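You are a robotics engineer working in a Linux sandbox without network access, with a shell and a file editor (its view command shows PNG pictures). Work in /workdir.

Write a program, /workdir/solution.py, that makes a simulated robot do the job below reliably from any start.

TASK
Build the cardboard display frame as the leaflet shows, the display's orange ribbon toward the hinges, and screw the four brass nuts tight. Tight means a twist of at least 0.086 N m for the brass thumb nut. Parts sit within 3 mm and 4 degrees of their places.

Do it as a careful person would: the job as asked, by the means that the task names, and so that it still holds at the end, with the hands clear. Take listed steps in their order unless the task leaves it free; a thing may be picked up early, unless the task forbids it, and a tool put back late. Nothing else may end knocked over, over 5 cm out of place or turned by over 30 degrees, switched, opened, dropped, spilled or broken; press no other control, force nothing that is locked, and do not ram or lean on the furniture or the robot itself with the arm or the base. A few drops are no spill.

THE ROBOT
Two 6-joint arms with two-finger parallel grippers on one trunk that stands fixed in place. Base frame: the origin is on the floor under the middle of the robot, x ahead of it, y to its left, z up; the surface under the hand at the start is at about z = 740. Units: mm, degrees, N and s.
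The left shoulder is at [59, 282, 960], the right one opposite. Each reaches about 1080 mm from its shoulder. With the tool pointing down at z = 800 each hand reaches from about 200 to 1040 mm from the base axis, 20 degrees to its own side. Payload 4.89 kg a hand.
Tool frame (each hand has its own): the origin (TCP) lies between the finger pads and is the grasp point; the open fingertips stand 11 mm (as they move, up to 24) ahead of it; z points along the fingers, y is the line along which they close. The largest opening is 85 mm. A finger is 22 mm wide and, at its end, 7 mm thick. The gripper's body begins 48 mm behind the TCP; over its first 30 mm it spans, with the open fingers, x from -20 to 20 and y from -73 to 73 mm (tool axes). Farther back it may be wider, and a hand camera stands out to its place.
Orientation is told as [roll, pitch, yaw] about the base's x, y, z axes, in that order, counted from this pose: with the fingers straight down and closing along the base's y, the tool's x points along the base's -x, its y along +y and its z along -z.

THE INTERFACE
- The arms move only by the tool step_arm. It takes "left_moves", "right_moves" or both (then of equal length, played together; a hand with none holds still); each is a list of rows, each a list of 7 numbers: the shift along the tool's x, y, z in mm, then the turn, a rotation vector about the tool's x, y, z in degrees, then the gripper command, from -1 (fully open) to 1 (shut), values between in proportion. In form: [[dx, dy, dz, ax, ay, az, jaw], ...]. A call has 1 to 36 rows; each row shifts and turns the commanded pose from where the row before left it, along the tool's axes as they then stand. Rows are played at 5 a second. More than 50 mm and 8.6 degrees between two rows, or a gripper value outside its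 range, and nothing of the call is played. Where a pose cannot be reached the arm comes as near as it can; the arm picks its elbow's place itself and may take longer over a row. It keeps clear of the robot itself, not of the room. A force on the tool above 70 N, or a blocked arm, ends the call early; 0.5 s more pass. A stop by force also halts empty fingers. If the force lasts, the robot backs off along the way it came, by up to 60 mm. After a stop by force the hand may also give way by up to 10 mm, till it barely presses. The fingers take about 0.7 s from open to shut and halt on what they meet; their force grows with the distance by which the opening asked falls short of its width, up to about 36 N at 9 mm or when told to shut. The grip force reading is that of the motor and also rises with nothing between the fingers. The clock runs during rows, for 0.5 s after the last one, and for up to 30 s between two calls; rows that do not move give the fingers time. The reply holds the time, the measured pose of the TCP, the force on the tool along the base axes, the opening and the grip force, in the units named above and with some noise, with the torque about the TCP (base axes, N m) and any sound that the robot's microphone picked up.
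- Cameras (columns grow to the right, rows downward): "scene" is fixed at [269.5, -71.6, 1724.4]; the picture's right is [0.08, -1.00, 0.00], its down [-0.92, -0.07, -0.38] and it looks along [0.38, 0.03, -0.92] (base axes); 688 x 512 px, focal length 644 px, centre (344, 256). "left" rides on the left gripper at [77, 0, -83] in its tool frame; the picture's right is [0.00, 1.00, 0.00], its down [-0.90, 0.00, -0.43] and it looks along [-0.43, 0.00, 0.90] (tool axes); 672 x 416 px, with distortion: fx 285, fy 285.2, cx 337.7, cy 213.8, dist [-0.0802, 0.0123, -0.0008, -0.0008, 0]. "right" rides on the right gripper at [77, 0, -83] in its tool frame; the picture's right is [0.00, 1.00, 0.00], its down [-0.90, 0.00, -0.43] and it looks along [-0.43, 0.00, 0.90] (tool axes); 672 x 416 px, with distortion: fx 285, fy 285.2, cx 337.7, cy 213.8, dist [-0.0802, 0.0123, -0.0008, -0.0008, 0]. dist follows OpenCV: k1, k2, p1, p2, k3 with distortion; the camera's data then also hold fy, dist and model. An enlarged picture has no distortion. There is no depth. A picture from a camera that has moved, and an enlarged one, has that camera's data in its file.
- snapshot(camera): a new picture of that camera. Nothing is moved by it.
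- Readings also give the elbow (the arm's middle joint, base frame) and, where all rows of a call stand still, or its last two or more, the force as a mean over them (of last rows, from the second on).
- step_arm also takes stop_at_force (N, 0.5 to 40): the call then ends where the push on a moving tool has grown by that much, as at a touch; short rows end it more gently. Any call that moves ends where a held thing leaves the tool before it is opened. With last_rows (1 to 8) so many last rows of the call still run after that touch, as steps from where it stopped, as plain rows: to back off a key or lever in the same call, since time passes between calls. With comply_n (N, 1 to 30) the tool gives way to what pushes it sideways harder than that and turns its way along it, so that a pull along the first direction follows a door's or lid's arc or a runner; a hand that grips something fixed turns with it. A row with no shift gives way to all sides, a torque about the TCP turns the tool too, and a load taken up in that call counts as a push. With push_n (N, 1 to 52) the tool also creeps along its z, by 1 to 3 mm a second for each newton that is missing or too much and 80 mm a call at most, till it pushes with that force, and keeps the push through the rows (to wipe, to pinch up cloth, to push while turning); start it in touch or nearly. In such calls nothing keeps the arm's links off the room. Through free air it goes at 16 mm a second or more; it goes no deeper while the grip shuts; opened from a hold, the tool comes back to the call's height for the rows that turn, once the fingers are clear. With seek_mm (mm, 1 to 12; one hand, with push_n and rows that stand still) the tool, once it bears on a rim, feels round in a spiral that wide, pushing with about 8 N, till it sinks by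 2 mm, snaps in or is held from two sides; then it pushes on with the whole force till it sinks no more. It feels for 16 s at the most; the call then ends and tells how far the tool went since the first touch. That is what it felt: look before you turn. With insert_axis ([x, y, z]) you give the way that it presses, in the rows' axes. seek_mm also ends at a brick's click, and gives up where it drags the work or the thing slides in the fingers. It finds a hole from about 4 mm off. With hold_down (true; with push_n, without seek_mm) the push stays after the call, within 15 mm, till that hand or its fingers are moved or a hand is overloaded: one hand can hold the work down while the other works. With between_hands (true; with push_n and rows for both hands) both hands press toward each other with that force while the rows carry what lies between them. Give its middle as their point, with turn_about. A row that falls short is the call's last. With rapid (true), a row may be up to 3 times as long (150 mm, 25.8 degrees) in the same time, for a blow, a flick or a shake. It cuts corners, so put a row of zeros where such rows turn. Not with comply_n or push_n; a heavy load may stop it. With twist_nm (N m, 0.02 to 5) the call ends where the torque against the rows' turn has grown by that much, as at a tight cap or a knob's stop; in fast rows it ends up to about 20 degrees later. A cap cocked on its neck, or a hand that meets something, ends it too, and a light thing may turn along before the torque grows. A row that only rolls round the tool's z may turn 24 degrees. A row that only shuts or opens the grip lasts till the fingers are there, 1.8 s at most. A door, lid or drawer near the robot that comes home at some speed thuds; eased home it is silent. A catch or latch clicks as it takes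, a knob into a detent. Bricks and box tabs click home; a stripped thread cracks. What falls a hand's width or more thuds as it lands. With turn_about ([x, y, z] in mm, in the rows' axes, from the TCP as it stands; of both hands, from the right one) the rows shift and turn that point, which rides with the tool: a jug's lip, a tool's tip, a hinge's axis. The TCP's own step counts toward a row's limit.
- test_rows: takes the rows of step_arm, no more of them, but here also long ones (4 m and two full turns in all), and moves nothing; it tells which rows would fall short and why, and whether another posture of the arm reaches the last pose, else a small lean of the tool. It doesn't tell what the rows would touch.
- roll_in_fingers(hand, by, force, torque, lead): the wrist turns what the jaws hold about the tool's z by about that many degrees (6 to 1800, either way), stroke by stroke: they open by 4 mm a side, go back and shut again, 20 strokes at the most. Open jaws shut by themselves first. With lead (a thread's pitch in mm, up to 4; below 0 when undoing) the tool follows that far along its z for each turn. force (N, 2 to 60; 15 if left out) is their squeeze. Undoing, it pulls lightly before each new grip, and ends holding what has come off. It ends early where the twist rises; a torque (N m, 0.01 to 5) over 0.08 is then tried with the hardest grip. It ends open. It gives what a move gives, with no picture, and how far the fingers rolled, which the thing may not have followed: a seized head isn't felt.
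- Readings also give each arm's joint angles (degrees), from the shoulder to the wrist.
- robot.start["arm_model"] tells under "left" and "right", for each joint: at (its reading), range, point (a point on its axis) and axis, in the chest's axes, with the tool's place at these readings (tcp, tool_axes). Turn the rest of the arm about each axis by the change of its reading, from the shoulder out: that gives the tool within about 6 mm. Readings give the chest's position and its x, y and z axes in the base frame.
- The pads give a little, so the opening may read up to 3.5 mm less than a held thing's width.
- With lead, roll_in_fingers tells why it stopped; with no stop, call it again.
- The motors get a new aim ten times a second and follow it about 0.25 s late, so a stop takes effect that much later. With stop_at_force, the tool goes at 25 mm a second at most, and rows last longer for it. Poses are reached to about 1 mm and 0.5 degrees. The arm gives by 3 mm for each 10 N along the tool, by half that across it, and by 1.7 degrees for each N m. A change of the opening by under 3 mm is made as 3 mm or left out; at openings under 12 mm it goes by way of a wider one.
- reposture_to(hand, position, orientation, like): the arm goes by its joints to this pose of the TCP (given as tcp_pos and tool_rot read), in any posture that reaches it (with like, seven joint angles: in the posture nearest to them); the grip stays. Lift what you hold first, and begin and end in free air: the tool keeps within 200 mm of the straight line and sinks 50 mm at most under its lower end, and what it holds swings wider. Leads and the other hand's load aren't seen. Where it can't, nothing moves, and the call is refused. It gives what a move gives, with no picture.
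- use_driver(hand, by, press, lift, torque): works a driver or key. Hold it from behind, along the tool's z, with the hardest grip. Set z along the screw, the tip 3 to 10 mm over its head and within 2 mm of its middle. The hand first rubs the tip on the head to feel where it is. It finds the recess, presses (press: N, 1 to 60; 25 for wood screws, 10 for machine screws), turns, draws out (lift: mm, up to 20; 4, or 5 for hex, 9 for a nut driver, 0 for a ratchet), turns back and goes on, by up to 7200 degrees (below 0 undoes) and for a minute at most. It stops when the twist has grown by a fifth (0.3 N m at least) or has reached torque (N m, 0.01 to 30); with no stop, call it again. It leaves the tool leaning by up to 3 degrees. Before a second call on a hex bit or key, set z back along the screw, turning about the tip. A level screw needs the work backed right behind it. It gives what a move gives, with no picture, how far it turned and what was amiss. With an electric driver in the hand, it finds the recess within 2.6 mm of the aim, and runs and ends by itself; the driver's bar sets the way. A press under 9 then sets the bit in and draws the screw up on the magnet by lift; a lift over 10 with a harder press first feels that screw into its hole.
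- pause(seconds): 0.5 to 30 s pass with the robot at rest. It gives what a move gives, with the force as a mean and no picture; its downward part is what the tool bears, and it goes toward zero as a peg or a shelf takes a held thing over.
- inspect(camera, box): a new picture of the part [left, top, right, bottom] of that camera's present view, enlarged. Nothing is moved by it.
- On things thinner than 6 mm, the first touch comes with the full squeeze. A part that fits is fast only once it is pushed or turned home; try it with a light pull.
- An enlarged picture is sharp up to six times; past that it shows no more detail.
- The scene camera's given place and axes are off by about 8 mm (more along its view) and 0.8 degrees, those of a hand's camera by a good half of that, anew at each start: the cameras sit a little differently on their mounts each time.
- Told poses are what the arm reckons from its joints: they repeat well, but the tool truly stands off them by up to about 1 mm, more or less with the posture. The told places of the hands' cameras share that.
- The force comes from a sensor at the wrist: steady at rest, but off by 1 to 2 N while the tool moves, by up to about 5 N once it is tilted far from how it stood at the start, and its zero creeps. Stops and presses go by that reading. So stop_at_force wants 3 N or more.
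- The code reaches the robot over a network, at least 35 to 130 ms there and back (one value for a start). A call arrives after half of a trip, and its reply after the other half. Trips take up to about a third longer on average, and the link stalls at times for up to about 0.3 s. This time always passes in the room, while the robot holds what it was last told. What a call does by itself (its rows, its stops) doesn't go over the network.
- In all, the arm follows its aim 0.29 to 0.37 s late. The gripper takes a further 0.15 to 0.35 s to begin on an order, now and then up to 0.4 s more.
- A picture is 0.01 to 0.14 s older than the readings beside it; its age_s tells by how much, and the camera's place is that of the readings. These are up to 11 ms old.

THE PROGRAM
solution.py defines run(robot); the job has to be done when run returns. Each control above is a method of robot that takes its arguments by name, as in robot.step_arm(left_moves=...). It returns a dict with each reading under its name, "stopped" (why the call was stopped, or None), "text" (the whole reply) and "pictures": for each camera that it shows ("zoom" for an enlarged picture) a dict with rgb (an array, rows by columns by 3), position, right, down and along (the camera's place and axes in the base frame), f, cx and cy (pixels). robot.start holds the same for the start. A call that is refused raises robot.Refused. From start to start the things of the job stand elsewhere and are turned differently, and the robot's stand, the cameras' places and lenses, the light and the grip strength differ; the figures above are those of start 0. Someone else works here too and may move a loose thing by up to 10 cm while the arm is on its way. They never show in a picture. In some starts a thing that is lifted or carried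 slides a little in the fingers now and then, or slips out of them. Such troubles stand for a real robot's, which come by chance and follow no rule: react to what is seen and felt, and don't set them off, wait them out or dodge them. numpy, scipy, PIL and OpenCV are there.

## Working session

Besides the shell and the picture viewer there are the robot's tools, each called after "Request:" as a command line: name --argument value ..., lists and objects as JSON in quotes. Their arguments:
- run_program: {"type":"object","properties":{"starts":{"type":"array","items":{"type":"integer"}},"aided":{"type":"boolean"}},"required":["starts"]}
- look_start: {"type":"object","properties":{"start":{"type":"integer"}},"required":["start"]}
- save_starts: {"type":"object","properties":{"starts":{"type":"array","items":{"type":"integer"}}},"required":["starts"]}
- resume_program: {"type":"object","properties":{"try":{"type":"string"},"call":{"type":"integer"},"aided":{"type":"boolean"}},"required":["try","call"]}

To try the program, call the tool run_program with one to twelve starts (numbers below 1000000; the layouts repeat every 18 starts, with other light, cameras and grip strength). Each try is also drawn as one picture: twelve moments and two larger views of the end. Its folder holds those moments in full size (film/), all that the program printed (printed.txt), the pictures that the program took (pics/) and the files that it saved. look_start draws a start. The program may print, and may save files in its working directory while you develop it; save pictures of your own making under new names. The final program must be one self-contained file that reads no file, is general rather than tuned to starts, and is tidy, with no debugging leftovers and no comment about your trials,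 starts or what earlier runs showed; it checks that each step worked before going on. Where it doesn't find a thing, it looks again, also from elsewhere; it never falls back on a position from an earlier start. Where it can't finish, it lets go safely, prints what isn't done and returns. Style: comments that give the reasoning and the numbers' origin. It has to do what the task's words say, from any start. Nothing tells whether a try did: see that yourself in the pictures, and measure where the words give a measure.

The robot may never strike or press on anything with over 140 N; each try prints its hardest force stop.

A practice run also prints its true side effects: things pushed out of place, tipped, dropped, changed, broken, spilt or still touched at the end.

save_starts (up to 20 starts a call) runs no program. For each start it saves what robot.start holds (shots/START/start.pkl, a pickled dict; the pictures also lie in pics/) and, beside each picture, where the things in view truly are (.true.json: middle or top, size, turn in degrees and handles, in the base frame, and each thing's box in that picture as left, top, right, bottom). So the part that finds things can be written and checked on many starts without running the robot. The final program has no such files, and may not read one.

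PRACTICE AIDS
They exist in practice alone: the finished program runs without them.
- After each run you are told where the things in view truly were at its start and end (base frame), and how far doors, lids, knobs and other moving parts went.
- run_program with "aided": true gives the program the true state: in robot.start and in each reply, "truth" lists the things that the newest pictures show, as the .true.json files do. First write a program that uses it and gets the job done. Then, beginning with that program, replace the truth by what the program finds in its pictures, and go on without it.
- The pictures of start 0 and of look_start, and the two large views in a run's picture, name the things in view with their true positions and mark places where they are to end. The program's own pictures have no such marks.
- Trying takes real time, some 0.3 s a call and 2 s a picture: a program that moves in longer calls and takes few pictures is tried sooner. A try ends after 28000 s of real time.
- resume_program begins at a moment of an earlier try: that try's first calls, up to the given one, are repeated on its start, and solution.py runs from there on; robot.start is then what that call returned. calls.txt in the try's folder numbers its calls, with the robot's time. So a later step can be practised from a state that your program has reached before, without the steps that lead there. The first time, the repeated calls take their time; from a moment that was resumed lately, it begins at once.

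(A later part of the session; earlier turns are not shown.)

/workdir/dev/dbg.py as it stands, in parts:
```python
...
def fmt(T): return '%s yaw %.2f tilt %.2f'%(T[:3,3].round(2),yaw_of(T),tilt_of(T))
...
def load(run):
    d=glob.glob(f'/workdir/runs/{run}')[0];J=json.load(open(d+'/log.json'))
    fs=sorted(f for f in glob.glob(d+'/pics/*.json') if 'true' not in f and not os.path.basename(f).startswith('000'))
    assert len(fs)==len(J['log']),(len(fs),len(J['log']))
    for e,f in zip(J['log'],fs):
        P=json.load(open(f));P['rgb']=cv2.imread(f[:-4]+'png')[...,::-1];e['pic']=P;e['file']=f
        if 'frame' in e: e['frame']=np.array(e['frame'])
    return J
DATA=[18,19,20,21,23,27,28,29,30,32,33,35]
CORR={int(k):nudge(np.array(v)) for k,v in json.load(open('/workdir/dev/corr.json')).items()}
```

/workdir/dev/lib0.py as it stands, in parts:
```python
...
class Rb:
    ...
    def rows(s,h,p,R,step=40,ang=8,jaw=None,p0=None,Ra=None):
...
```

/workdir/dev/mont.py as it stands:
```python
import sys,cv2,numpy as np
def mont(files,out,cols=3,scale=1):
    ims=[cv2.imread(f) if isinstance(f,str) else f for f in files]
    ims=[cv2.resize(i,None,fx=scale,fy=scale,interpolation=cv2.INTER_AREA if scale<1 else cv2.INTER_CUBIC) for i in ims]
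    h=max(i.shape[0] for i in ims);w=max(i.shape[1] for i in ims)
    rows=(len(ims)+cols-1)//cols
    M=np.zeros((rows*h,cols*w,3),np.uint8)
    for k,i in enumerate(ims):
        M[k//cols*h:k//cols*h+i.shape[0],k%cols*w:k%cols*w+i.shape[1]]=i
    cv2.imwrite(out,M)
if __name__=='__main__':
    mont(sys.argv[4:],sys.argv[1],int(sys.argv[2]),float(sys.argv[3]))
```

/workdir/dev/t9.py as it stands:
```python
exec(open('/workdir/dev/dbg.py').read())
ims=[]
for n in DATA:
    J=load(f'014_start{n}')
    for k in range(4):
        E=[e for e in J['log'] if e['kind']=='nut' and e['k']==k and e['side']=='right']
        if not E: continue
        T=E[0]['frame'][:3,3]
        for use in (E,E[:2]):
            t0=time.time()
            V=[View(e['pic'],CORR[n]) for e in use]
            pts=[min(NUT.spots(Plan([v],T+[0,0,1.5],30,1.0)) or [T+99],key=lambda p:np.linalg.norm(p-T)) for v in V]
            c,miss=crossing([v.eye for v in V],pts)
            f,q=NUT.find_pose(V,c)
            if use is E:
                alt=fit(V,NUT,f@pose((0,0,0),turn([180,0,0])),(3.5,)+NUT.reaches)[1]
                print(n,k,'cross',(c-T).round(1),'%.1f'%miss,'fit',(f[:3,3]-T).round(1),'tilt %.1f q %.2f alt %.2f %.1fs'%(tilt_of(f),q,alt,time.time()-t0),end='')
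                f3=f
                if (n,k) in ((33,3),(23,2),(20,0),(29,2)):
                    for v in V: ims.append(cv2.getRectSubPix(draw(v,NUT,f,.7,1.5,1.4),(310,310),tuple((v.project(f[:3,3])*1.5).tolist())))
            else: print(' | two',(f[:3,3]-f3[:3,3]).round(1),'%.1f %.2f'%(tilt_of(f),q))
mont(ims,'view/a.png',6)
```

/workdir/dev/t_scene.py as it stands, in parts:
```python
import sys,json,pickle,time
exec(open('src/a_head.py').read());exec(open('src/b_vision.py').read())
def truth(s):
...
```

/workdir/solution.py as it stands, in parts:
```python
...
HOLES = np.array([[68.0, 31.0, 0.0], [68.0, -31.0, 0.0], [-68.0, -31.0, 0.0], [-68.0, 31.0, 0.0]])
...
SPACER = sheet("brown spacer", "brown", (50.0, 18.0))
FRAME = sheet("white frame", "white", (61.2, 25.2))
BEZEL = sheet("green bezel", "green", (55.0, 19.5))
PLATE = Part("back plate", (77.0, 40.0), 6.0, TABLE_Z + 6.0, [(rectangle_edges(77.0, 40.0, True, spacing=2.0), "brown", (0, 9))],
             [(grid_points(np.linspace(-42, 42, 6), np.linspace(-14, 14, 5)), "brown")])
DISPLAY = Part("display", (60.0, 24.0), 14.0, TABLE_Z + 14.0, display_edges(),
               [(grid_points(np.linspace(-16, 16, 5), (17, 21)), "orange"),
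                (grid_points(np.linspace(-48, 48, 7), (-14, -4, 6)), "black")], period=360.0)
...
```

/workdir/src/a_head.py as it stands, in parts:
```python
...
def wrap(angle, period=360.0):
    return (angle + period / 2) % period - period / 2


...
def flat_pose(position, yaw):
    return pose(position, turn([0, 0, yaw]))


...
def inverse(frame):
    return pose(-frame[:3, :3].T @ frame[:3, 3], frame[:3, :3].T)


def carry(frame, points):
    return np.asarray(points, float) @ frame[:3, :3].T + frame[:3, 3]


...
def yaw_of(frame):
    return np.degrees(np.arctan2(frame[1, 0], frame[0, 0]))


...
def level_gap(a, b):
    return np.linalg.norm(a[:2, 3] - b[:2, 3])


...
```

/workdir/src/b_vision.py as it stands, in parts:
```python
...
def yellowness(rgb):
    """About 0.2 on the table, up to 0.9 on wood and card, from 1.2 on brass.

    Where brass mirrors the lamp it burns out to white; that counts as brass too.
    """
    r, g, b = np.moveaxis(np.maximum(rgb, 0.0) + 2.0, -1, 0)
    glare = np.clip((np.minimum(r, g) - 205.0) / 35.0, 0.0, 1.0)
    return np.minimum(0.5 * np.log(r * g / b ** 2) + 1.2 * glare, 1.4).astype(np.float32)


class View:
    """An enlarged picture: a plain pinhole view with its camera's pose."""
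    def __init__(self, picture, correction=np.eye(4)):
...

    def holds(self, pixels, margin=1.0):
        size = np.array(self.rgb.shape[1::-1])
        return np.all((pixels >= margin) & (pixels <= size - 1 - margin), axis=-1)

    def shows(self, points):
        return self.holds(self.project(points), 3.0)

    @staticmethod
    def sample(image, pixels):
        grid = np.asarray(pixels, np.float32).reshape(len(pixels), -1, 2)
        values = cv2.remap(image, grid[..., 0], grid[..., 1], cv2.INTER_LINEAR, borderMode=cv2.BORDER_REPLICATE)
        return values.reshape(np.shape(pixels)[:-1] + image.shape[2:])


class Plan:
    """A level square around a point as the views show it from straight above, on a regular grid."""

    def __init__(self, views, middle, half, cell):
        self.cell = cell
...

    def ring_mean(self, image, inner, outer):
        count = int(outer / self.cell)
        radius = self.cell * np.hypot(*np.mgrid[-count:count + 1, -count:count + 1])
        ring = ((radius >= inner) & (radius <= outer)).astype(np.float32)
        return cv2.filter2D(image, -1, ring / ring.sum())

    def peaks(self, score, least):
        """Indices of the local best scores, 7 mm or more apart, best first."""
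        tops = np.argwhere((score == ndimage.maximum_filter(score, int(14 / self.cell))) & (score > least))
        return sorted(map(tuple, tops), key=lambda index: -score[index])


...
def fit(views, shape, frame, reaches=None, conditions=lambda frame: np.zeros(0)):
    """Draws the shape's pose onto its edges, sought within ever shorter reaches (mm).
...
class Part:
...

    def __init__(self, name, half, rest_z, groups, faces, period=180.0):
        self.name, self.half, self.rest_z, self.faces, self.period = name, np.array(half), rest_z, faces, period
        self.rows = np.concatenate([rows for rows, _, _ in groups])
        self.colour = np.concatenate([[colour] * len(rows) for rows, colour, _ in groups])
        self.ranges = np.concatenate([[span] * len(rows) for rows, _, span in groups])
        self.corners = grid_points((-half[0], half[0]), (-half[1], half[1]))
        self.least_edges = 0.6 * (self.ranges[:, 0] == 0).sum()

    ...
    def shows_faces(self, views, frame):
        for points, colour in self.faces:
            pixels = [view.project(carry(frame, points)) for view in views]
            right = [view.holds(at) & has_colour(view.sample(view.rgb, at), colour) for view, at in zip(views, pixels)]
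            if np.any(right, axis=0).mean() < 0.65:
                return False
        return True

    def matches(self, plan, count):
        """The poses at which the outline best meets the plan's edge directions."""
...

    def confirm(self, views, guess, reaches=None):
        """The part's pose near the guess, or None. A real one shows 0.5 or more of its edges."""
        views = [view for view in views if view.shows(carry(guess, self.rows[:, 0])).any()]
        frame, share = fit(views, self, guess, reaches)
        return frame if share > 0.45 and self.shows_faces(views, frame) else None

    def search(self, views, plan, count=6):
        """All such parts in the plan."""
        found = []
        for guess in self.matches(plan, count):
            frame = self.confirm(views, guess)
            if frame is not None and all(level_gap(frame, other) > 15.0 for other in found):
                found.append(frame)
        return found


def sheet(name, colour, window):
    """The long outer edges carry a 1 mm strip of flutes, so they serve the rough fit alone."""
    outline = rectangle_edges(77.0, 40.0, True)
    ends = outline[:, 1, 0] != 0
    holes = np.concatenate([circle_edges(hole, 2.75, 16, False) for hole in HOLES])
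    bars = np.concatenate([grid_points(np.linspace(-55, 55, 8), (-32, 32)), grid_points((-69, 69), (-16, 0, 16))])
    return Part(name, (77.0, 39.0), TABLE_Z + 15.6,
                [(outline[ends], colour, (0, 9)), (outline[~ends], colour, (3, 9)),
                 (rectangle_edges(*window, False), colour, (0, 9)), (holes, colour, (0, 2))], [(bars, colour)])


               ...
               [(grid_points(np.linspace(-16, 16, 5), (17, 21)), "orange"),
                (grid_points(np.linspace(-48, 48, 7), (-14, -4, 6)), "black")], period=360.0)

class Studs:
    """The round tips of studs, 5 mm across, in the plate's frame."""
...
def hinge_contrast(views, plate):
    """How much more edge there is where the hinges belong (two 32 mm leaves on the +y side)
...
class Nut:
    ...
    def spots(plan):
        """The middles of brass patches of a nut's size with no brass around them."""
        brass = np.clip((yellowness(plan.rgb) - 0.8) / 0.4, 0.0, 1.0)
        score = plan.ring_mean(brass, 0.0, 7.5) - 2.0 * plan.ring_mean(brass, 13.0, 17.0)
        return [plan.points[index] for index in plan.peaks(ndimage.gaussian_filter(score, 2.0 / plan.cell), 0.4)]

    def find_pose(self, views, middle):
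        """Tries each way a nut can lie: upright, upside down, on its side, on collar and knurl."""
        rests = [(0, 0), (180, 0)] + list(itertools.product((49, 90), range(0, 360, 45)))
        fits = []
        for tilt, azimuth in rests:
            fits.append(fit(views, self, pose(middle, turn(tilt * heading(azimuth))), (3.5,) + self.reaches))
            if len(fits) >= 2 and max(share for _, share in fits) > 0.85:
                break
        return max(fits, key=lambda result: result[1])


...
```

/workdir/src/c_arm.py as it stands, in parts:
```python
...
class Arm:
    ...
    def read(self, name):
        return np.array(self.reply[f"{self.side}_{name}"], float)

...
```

View /workdir/view/a.png

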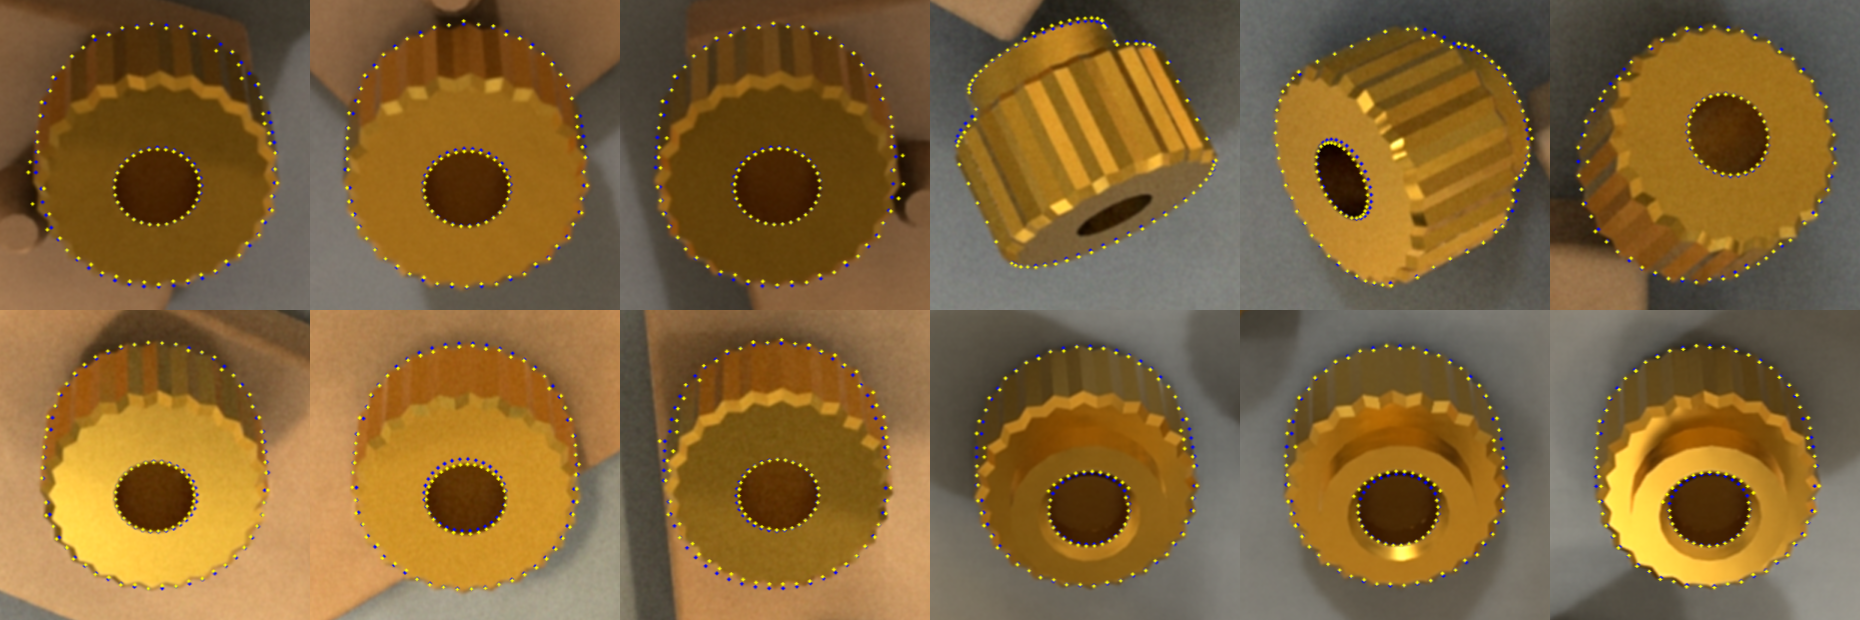

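```bash
cd /workdir; cat > dev/t3.py <<'EOF'
exec(open('/workdir/dev/dbg.py').read())
NAMES={'oak':PLATE,'bro':SPACER,'whi':FRAME,'gre':BEZEL,'dis':DISPLAY}
for n in DATA:
    J=load(f'014_start{n}');t0=time.time()
    V=[View(e['pic']) for e in J['log'] if e['kind']=='tile']
    plan=Plan(V,np.array([650,0,752.]),520,2.0)
    out=[]
    for k,part in NAMES.items():
        tr=[t for t in J['truth'] if t['name'][:3]==k]
        F=part.search(V,plan,8)
        out.append(k+' '+','.join('%d'%min(np.linalg.norm(f[:2,3]-t['centre'][:2]) for t in tr) for f in F))
        if part is PLATE: P=F[0];py=tr[0]['yaw']
    t1=time.time()
    if abs(wrap(yaw_of(P)-py))>90: P=P@flat_pose([0,0,0],180)
    S=NUT.spots(Plan(V,np.array([650,0,750.]),520,1.3))
    tr=[t for t in J['truth'] if 'nut' in t['name']]
    d=['%d(%d)'%(min(np.linalg.norm(s[:2]-t['centre'][:2]) for t in tr),np.linalg.norm(s[:2]-P[:2,3])) for s in S]
    e=[e for e in J['log'] if e['kind']=='oak'][0];v=View(e['pic'],CORR[n])
    F=PLATE.search([v],Plan([v],e['frame'][:3,3],130,1.5),2);f=F[0]
    if abs(wrap(yaw_of(f)-py))>90: f=f@flat_pose([0,0,0],180)
    g,q=fit([v],Studs(HOLES),f,conditions=lies_level)
    print(n,'%.0f+%.0fs'%(t1-t0,time.time()-t1),' | '.join(out),'nuts',' '.join(d))
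    print('      hinge scene %.1f/%.1f hand %.1f/%.1f'%tuple(hinge_contrast(vs,p@flat_pose([0,0,0],a)) for vs,p in ((V,P),([v],f)) for a in (0,180)),'plate',fmt(f),'studs %.2f'%q,fmt(inverse(f)@g))
EOF
python dev/t3.py
```

```text
18 4+1s oak 10 | bro 12,15 | whi 15,13 | gre 13 | dis 14 nuts 16(305) 13(147)
      hinge scene 8.6/0.7 hand 2.9/0.5 plate [602.19  52.33 743.68] yaw -45.94 tilt 0.22 studs 0.78 [-0.36  0.12  0.53] yaw -0.10 tilt 0.22
19 3+1s oak 9 | bro 13,9 | whi 12,11 | gre 9 | dis 9 nuts 6(148) 8(103) 12(176) 344(486) 109(172) 133(191) 191(138) 196(336)
      hinge scene 6.7/0.6 hand 2.4/0.4 plate [662.33  29.37 745.06] yaw -27.67 tilt 0.07 studs 0.70 [-0.1   0.18  0.39] yaw -0.05 tilt 0.07
20 4+1s oak 9 | bro 14,15 | whi 14,15 | gre 14 | dis 15 nuts 467(359) 274(159) 278(166) 677(563)
      hinge scene 9.0/0.7 hand 2.9/0.5 plate [ 658.41 -125.95  745.76] yaw -43.15 tilt 0.22 studs 0.87 [-0.12  0.1   0.44] yaw -0.05 tilt 0.22
21 3+1s oak 4 | bro 11,10 | whi 11,10,25 | gre 11 | dis 11 nuts 17(213) 114(142) 140(143) 13(146) 12(217) 12(175) 311(493) 204(363)
      hinge scene 5.6/0.7 hand 3.2/0.5 plate [714.87  26.63 744.79] yaw -42.77 tilt 0.07 studs 0.72 [-0.58  0.09  0.62] yaw 0.06 tilt 0.07
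23 4+1s oak 19 | bro 20,19 | whi 19,19,13,29 | gre 20 | dis 21 nuts 22(277) 25(292) 19(162) 373(361) 236(144) 262(136)
      hinge scene 6.8/0.6 hand 3.8/0.4 plate [656.01  46.87 745.79] yaw -44.92 tilt 0.12 studs 0.90 [-0.47  0.08  0.5 ] yaw 0.01 tilt 0.12
27 3+1s oak 8 | bro 10,10,181 | whi 10,9 | gre 11 | dis 11 nuts 302(140) 297(142) 8(171) 9(214) 10(178) 500(356)
      hinge scene 7.2/0.7 hand 2.7/0.5 plate [688.02 132.5  744.6 ] yaw -36.20 tilt 0.43 studs 0.69 [-0.5   0.4  -1.37] yaw -0.19 tilt 0.43
28 3+1s oak 0 | bro 8,4 | whi 8,4,19 | gre 8 | dis 7 nuts 8(188) 234(361) 127(134) 104(135)
      hinge scene 6.7/0.7 hand 4.5/0.4 plate [723.28  24.31 744.55] yaw -45.24 tilt 0.23 studs 0.89 [-0.58  0.08  0.79] yaw 0.11 tilt 0.23
29 3+1s oak 8 | bro 6,6 | whi 7,6 | gre 7 | dis  nuts 9(230) 7(203) 109(142) 6(208) 5(121) 418(568) 331(504)
      hinge scene 5.9/0.7 hand 3.7/0.6 plate [640.55  96.98 745.93] yaw -40.80 tilt 0.28 studs 0.82 [-0.55  0.06  0.7 ] yaw -0.18 tilt 0.28
30 3+1s oak 17 | bro 12,12 | whi 12,12 | gre 11 | dis 11 nuts 12(233) 289(171) 12(150) 12(224) 298(173) 11(183) 489(388)
      hinge scene 6.3/0.6 hand 2.7/0.5 plate [651.61   8.73 745.83] yaw -42.97 tilt 0.09 studs 0.71 [-0.29  0.15  0.42] yaw -0.02 tilt 0.09
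32 3+1s oak 10 | bro 14,19 | whi 15,19,53,78 | gre 15 | dis 17 nuts 16(190) 163(368) 176(111) 155(100) 239(353) 132(54) 16(119) 18(187) 18(191)
      hinge scene 6.1/0.6 hand 4.5/0.4 plate [649.32 -34.19 745.26] yaw -51.30 tilt 0.12 studs 0.90 [-0.18  0.01  0.33] yaw -0.04 tilt 0.12
33 4+1s oak 2 | bro 4,7 | whi 0,8,21,23 | gre 2 | dis 11 nuts 423(627) 279(143) 275(132) 518(367)
      hinge scene 4.6/0.7 hand 3.5/0.6 plate [738.2   30.6  744.76] yaw -46.45 tilt 0.15 studs 0.77 [-0.54  0.14  0.72] yaw -0.11 tilt 0.15
35 3+1s oak 5 | bro 2,2 | whi 2,2,17 | gre 2 | dis 2 nuts 4(178) 70(137) 49(136) 193(364) 2(180) 2(151)
      hinge scene 5.2/0.8 hand 2.7/0.7 plate [682.04  36.19 744.47] yaw -44.29 tilt 0.17 studs 0.70 [-0.47  0.26  0.57] yaw 0.00 tilt 0.17
```

```bash
cd /workdir; cat > dev/t10.py <<'EOF'
exec(open('/workdir/dev/dbg.py').read())
ims=[]
for n in DATA:
    J=load(f'014_start{n}')
    V=[View(e['pic']) for e in J['log'] if e['kind']=='tile']
    for t in J['truth']:
        if 'nut' in t['name']:
            p=Plan(V,np.array([*t['centre'][:2],750.]),36,0.5)
            im=np.ascontiguousarray(p.rgb[...,::-1].clip(0,255).astype(np.uint8));cv2.putText(im,str(n),(2,12),0,.45,(0,0,255),1);ims.append(im)
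mont(ims,'view/a.png',12)
EOF
python dev/t10.py
```

```text
(no output)
```

View /workdir/view/a.png

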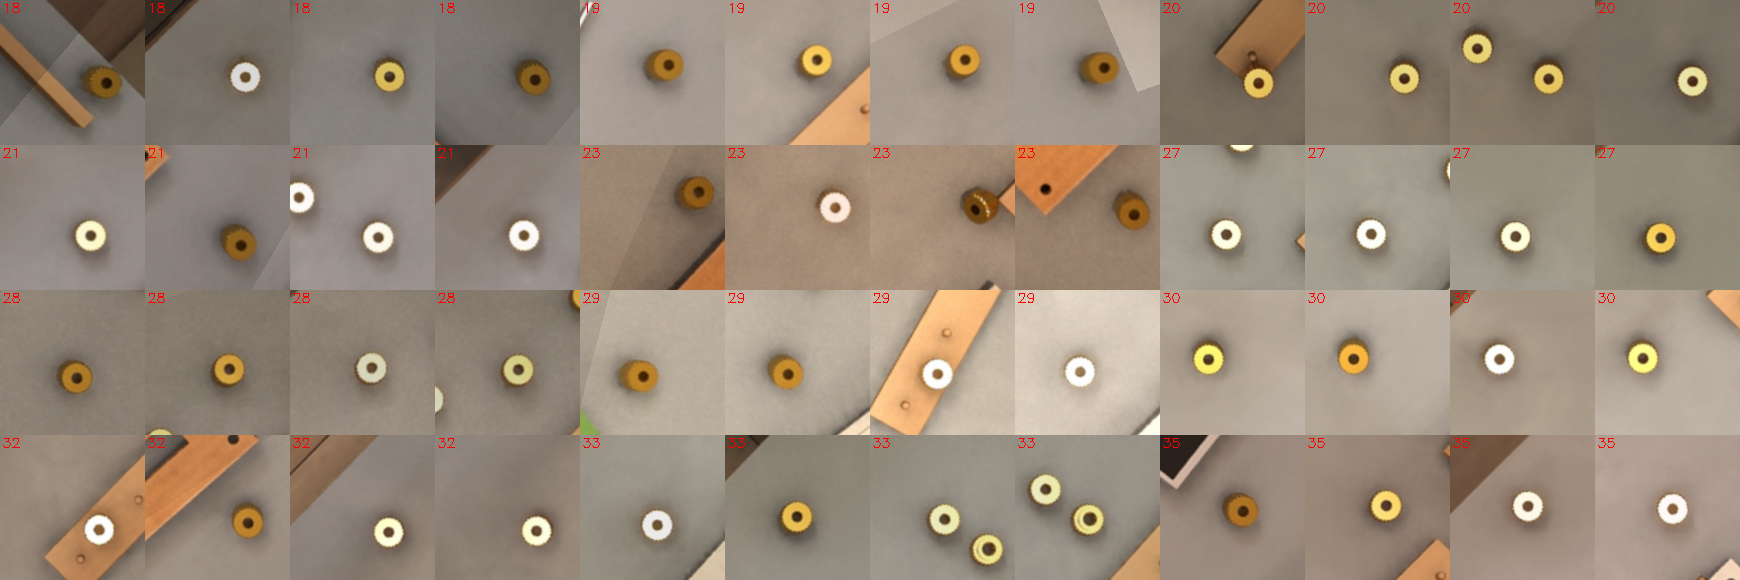

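```bash
cd /workdir; python - <<'EOF'
s=open('src/b_vision.py').read()
old=s[s.index("    def ring_mean(self"):s.index("    def peaks(self")]
new='''    def ring(self, inner, outer):
        """Weights of a mean over a ring, and the offsets that they belong to as complex numbers."""
        count = int(outer / self.cell)
        x, y = self.cell * np.mgrid[-count:count + 1, -count:count + 1]
        weights = (np.hypot(x, y) >= inner) & (np.hypot(x, y) <= outer)
        return weights / weights.sum(), x + 1j * y

    def ring_mean(self, image, inner, outer):
        return cv2.filter2D(image, -1, self.ring(inner, outer)[0])

    def roundness(self, radius):
        """Near 1 at the middle of a circular edge of that radius."""
        weights, offsets = self.ring(radius - 0.9, radius + 0.9)
        stencil = weights * np.exp(2j * np.angle(offsets))
        return sum(cv2.filter2D(part(self.directions).copy(), -1, part(stencil).copy()) for part in (np.real, np.imag))

'''
s=s.replace(old,new)
old=s[s.index("    @staticmethod\n    def spots"):s.index("    def find_pose")]
new='''    @staticmethod
    def spots(plan):
        """Places that may be nuts: brass patches of that size with no brass around them, and, as
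        glare can bleach a nut's top, rings of that size around a darker bore."""
        brass = np.clip((yellowness(plan.rgb) - 0.8) / 0.4, 0.0, 1.0)
        patch = ndimage.gaussian_filter(plan.ring_mean(brass, 0.0, 7.5) - 2.0 * plan.ring_mean(brass, 13.0, 17.0), 2.0 / plan.cell)
        light = plan.rgb.mean(-1)
        ring = plan.roundness(7.7) * (plan.ring_mean(light, 0.0, 2.0) < 0.8 * plan.ring_mean(light, 4.0, 6.5))
        return [plan.points[index] for index in plan.peaks(np.maximum(patch, ring), 0.55)]

'''
s=s.replace(old,new)
s=s.replace("(np.minimum(r, g) - 205.0) / 35.0","(np.minimum(r, g) - 195.0) / 35.0")
old=s[s.index("    def confirm(self"):s.index("def sheet(")]
new='''    def confirm(self, views, guess, reaches=None):
        """The part's pose near the guess and the share of its edges, which is 0 if it is not there."""
        views = [view for view in views if view.shows(carry(guess, self.rows[:, 0])).any()]
        frame, share = fit(views, self, guess, reaches)
        return frame, share * (share > self.least_share and self.shows_faces(views, frame))

    def search(self, views, plan, count=6):
        """All such parts in the plan, the clearest first."""
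        found = []
        for frame, share in sorted((self.confirm(views, guess) for guess in self.matches(plan, count)), key=lambda result: -result[1]):
            if share and all(level_gap(frame, other) > 30.0 for other in found):
                found.append(frame)
        return found


'''
s=s.replace(old,new)
s=s.replace("def __init__(self, name, half, rest_z, groups, faces, period=180.0):\n        self.name, self.half, self.rest_z, self.faces, self.period = name, np.array(half), rest_z, faces, period\n","def __init__(self, name, half, rest_z, groups, faces, period=180.0, least_share=0.6):\n        self.name, self.half, self.rest_z, self.faces = name, np.array(half), rest_z, faces\n        self.period, self.least_share = period, least_share\n")
s=s.replace('"black")], period=360.0)','"black")], period=360.0, least_share=0.45)')
open('src/b_vision.py','w').write(s)
EOF
sed -i "s/520,1.3))/520,1.0))/" dev/t3.py; python dev/t3.py | grep -v hinge; python dev/t9.py | awk '{print}' | cut -c1-110 | sort -k15 | head -5
```

```text
18 3+1s oak 10 | bro 12,15 | whi 13,15 | gre 13 | dis 14 nuts 14(170) 13(147) 16(305) 14(178) 295(342) 267(391)
19 3+1s oak 9 | bro 9,13 | whi 12,11 | gre 9 | dis 9 nuts 12(176) 8(102) 11(140) 7(148) 248(427) 345(487) 125(303) 327(501)
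20 3+1s oak 9 | bro 14,15 | whi 14,15 | gre 14 | dis 15 nuts 13(163) 14(200) 12(183) 14(103) 467(359)
21 3+1s oak 4 | bro 11,10 | whi 10,11 | gre 11 | dis 11 nuts 12(147) 12(175) 12(217) 17(212) 204(365)
23 3+1s oak 19 | bro 20,19 | whi 19,19 | gre 20 | dis 21 nuts 25(292) 23(278) 19(255) 214(380) 19(162) 374(362) 115(363)
27 3+1s oak 8 | bro 10,10 | whi 9,10 | gre 11 | dis 11 nuts 10(176) 10(178) 9(172) 9(214) 500(356)
28 3+1s oak 0 | bro 4,8 | whi 4,8 | gre 8 | dis 7 nuts 8(188) 7(171) 6(153) 5(173) 284(455) 158(332) 370(547) 234(361)
29 3+1s oak 8 | bro 6,6 | whi 6,7 | gre 7 | dis  nuts 7(204) 8(231) 6(122) 230(339) 109(141) 6(209) 216(360) 239(312)
30 3+1s oak 17 | bro 12,12 | whi 12,12 | gre 11 | dis 11 nuts 12(233) 12(223) 12(149) 11(182) 490(390)
32 3+1s oak 10 | bro 19,14 | whi 15,19 | gre 15 | dis 17 nuts 16(190) 17(191) 19(187) 17(119) 201(309) 164(368)
33 3+1s oak 2 | bro 7,4 | whi 8,0 | gre 2 | dis 11 nuts 5(205) 6(147) 6(173) 9(236) 282(492) 423(627) 161(371) 375(581) 518(367) 279(144) 274(132)
35 3+1s oak 5 | bro 2,2 | whi 2,2 | gre 2 | dis 2 nuts 4(140) 5(180) 3(180) 296(451) 3(150) 196(332) 195(366)
35 3 cross [ 1.3 -0.3  2.7] 0.2 fit [ 1.3 -0.5  0.1] tilt 0.0 q 0.99 alt 0.71 0.2s | two [ 0.  -0.1  0.1] 0.4 
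30 3 cross [ 0.7 -1.4  4.5] 0.8 fit [ 0.7 -2.   1.4] tilt 0.1 q 0.99 alt 0.69 0.2s | two [-0. -0.  0.] 0.5 0.9
30 1 cross [ 1.3 -1.1  4.1] 0.4 fit [ 0.9 -1.3  1.6] tilt 0.2 q 0.98 alt 0.69 0.2s | two [-0.1 -0.1  0.2] 0.6 
30 0 cross [ 1.  -1.3  4.9] 0.2 fit [ 1.2 -1.4  1.3] tilt 0.6 q 0.94 alt 0.73 0.2s | two [0.  0.1 0.2] 0.5 0.9
19 1 cross [ 0.3 -0.6  3.5] 0.4 fit [ 0.7 -0.4  0.3] tilt 0.8 q 0.98 alt 0.73 0.2s | two [ 0.1  0.  -0.1] 0.8 
```

```bash
cd /workdir; grep -E "=====|insert|err|final|held" runs/006_start4/printed.txt | cut -c1-230 | head -50; echo; cat runs/013_start4/printed.txt | cut -c1-700 | head -12; echo; grep -E "touch|push" runs/010_start4/printed.txt -A1 | cut -c1-520 | head
```

```text
===== brown spacer
   held 0.87 [ 0.46 -0.84  7.24] yaw -179.91 tilt 179.65 one view [ 0.4  -0.78  7.32] yaw -179.90 tilt 179.50
   held 0.94 [ 0.49 -0.86  7.21] yaw -179.83 tilt 179.60 one view [ 0.47 -0.93  7.18] yaw -179.78 tilt 179.56
   err [ 0.3  -0.47 30.07] yaw 0.00 tilt 0.07
insert | right t 44.1 [624.8, -70.9, 761.7] [0.4, 0.1, -43.6] F [0.0, 0.1, 1.0] T [-0.01, -0.01, 0.01] w 78.0 18.4 stop None []
   err [0.73 0.74 3.62] yaw 0.02 tilt 0.31
   final [ 0.93  0.57 -0.89] yaw -0.02 tilt 0.42
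===== brown spacer
   held 0.86 [ 0.78 -0.85  8.65] yaw -179.92 tilt 179.56 one view [ 0.74 -0.9   8.68] yaw -179.86 tilt 179.63
   held 0.93 [ 0.82 -0.87  8.58] yaw -179.91 tilt 179.58 one view [ 0.81 -0.93  8.58] yaw -179.82 tilt 179.66
   err [ 0.23 -0.32 26.04] yaw 0.03 tilt 0.27
insert | right t 67.9 [624.7, -70.9, 766.4] [-0.3, 0.6, -43.6] F [0.6, 0.1, 0.3] T [-0.02, 0.09, 0.0] w 78.0 32.2 stop None []
   err [0.03 0.68 2.95] yaw 0.00 tilt 0.22
   final [ 0.09  0.33 -1.07] yaw -0.03 tilt 0.45
===== display
   held 0.72 [ 1.2  -1.32 16.13] yaw 179.67 tilt 179.52 one view [ 1.2  -1.32 16.13] yaw 179.67 tilt 179.52
   held 0.67 [ 1.12 -1.38 16.32] yaw 179.61 tilt 179.32 one view [ 1.12 -1.38 16.32] yaw 179.61 tilt 179.32
   err [ 0.31 -0.37 12.38] yaw -0.07 tilt 0.35
insert | right t 89.5 [626.6, -71.4, 781.9] [-0.3, 0.4, -44.2] F [-1.3, -0.8, 4.2] T [-0.01, -0.12, -0.01] w 47.9 18.5 stop None []
   err [1.49 0.32 2.01] yaw 0.04 tilt 1.24
   final [ 0.57 -0.01 -1.77] yaw -0.04 tilt 0.34
===== white frame
   held 0.96 [ 0.16 -0.86  8.62] yaw -179.69 tilt 179.76 one view [ 0.11 -0.84  8.59] yaw -179.64 tilt 179.67
   held 0.95 [ 0.12 -0.86  8.74] yaw -179.66 tilt 179.70 one view [ 0.15 -0.87  8.67] yaw -179.62 tilt 179.59
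   err [-0.09  0.44 21.93] yaw 0.09 tilt 0.29
insert | right t 109.4 [624.7, -70.6, 782.2] [0.0, 0.4, -43.4] F [0.1, -0.9, 0.6] T [0.07, 0.07, 0.03] w 78.0 17.4 stop stopped in row 7 (right hand): the force []
   err [ 0.43  0.74 15.15] yaw 0.01 tilt 0.33
   final [ 0.45  0.81 -0.9 ] yaw -0.11 tilt 0.05
===== white frame
   held 0.94 [ 1.06 -0.95  7.5 ] yaw 179.96 tilt 179.30 one view [ 1.08 -0.93  7.53] yaw 179.96 tilt 179.21
   held 0.98 [ 1.01 -0.8   7.63] yaw 179.98 tilt 179.27 one view [ 1.01 -0.86  7.5 ] yaw 179.94 tilt 179.25
   err [ 0.2   0.22 17.69] yaw -0.07 tilt 0.25
insert | right t 132.8 [625.7, -71.0, 781.3] [0.7, -0.1, -43.8] F [-0.5, 0.1, 1.2] T [-0.06, 0.0, 0.01] w 78.0 17.9 stop stopped in row 8 (right hand): the force []
   err [ 0.61  0.91 11.9 ] yaw -0.08 tilt 0.20
   final [ 0.3   0.03 -1.79] yaw -0.22 tilt 0.55
===== green bezel
   held 0.86 [-0.66 -0.95  7.65] yaw -179.61 tilt 179.92 one view [-0.73 -1.    7.72] yaw -179.54 tilt 179.94
   held 0.88 [-0.7  -0.85  7.61] yaw -179.57 tilt 179.91 one view [-0.76 -0.81  7.62] yaw -179.60 tilt 179.84
   err [-0.26 -0.32 13.63] yaw 0.20 tilt 0.15
insert | right t 153.2 [623.8, -69.6, 776.5] [0.2, 0.0, -43.1] F [-0.4, -0.5, 1.2] T [0.07, -0.06, 0.01] w 78.0 17.6 stop None []
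   err [0.29 0.81 2.77] yaw 0.30 tilt 0.21
   final [ 0.3   0.41 -1.53] yaw 0.34 tilt 0.02

roll | right t 346.7 [652.7, -140.4, 790.5] [-0.1, 0.1, 161.4] F [-0.6, -0.6, 0.4] T [0.07, -0.09, 0.0] w 24.8 0.1 stop the twist at the wrist rose to the torque asked for []
    TEXT ['fingers rolled: 1.0', 'strokes: 2', 'stopped: the twist at the wrist rose to the torque asked for']
    [('oak back ', [631.0, -65.0, 756.0], -43.0), ('brass thu', [653.0, -140.0, 771.0], 176.0)]
roll | right t 359.6 [652.6, -140.6, 791.3] [-0.2, 0.2, 150.1] F [0.2, 0.3, 0.9] T [-0.06, 0.02, -0.01] w 24.8 0.1 stop the twist at the wrist rose to the torque asked for []
    TEXT ['fingers rolled: 1.0', 'strokes: 2', 'stopped: the twist at the wrist rose to the torque asked for']
    [('oak back ', [630.0, -65.0, 756.0], -43.0), ('brass thu', [653.0, -140.0, 771.0], 165.0)]
roll | right t 373.1 [652.2, -140.6, 791.9] [-0.2, 0.2, 129.7] F [-0.2, -0.1, 0.3] T [0.0, -0.02, -0.01] w 24.8 0.0 stop the twist at the wrist rose to the torque asked for []
    TEXT ['fingers rolled: 8.0', 'strokes: 2', 'stopped: the twist at the wrist rose to the torque asked for']
    [('oak back ', [630.0, -66.0, 756.0], -43.0), ('brass thu', [653.0, -141.0, 771.0], 145.0)]
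roll | right t 383.8 [652.3, -142.9, 791.6] [0.0, -0.1, -50.2] F [0.0, -0.4, 0.6] T [0.03, 0.0, -0.01] w 24.8 0.0 stop None []
    TEXT ['fingers rolled: 180.0', 'strokes: 2']
    [('oak back ', [630.0, -66.0, 756.0], -44.0), ('brass thu', [651.0, -142.0, 771.0], 117.0)]

touch | right t 217.9 [652.3, -140.8, 797.6] [0.2, -0.3, 169.4] F [0.1, -0.5, 1.4] T [0.01, 0.01, 0.0] w 15.6 18.6 stop stopped in row 10 (right hand): the force on the tool changed by as much as was asked; the commanded pose now lies on the row's line, as far along as the tool got []
    TEXT ["right joints allow a turn about the tool's z of: [330.0, -20.0]", "stopped in row 10 (right hand): the force on the tool changed by as much as was asked; the commanded pose now lies on the row's line, as far along as the tool got"]
--
L touch | left t 224.2 [564.0, -13.8, 784.5] [-44.9, 0.0, 46.1] F [-1.2, 0.0, 1.4] T [-0.06, -0.15, 0.09] w 0.0 23.4 stop stopped in row 8 (left hand): the force on the tool changed by as much as was asked; the commanded pose now lies on the row's line, as far along as the tool got []
    TEXT ["left joints allow a turn about the tool's z of: [250.0, -100.0]", "stopped in row 8 (left hand): the force on the tool changed by as much as was asked; the commanded pose now lies on the row's line, as far along as the tool got"]
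L push | left t 225.8 [563.5, -13.8, 784.0] [-45.4, -0.1, 46.1] F [-2.7, 1.0, 10.8] T [-0.16, -0.22, 0.1] w 0.0 24.0 stop None []
    TEXT ["left joints allow a turn about the tool's z of: [250.0, -100.0]"]
```

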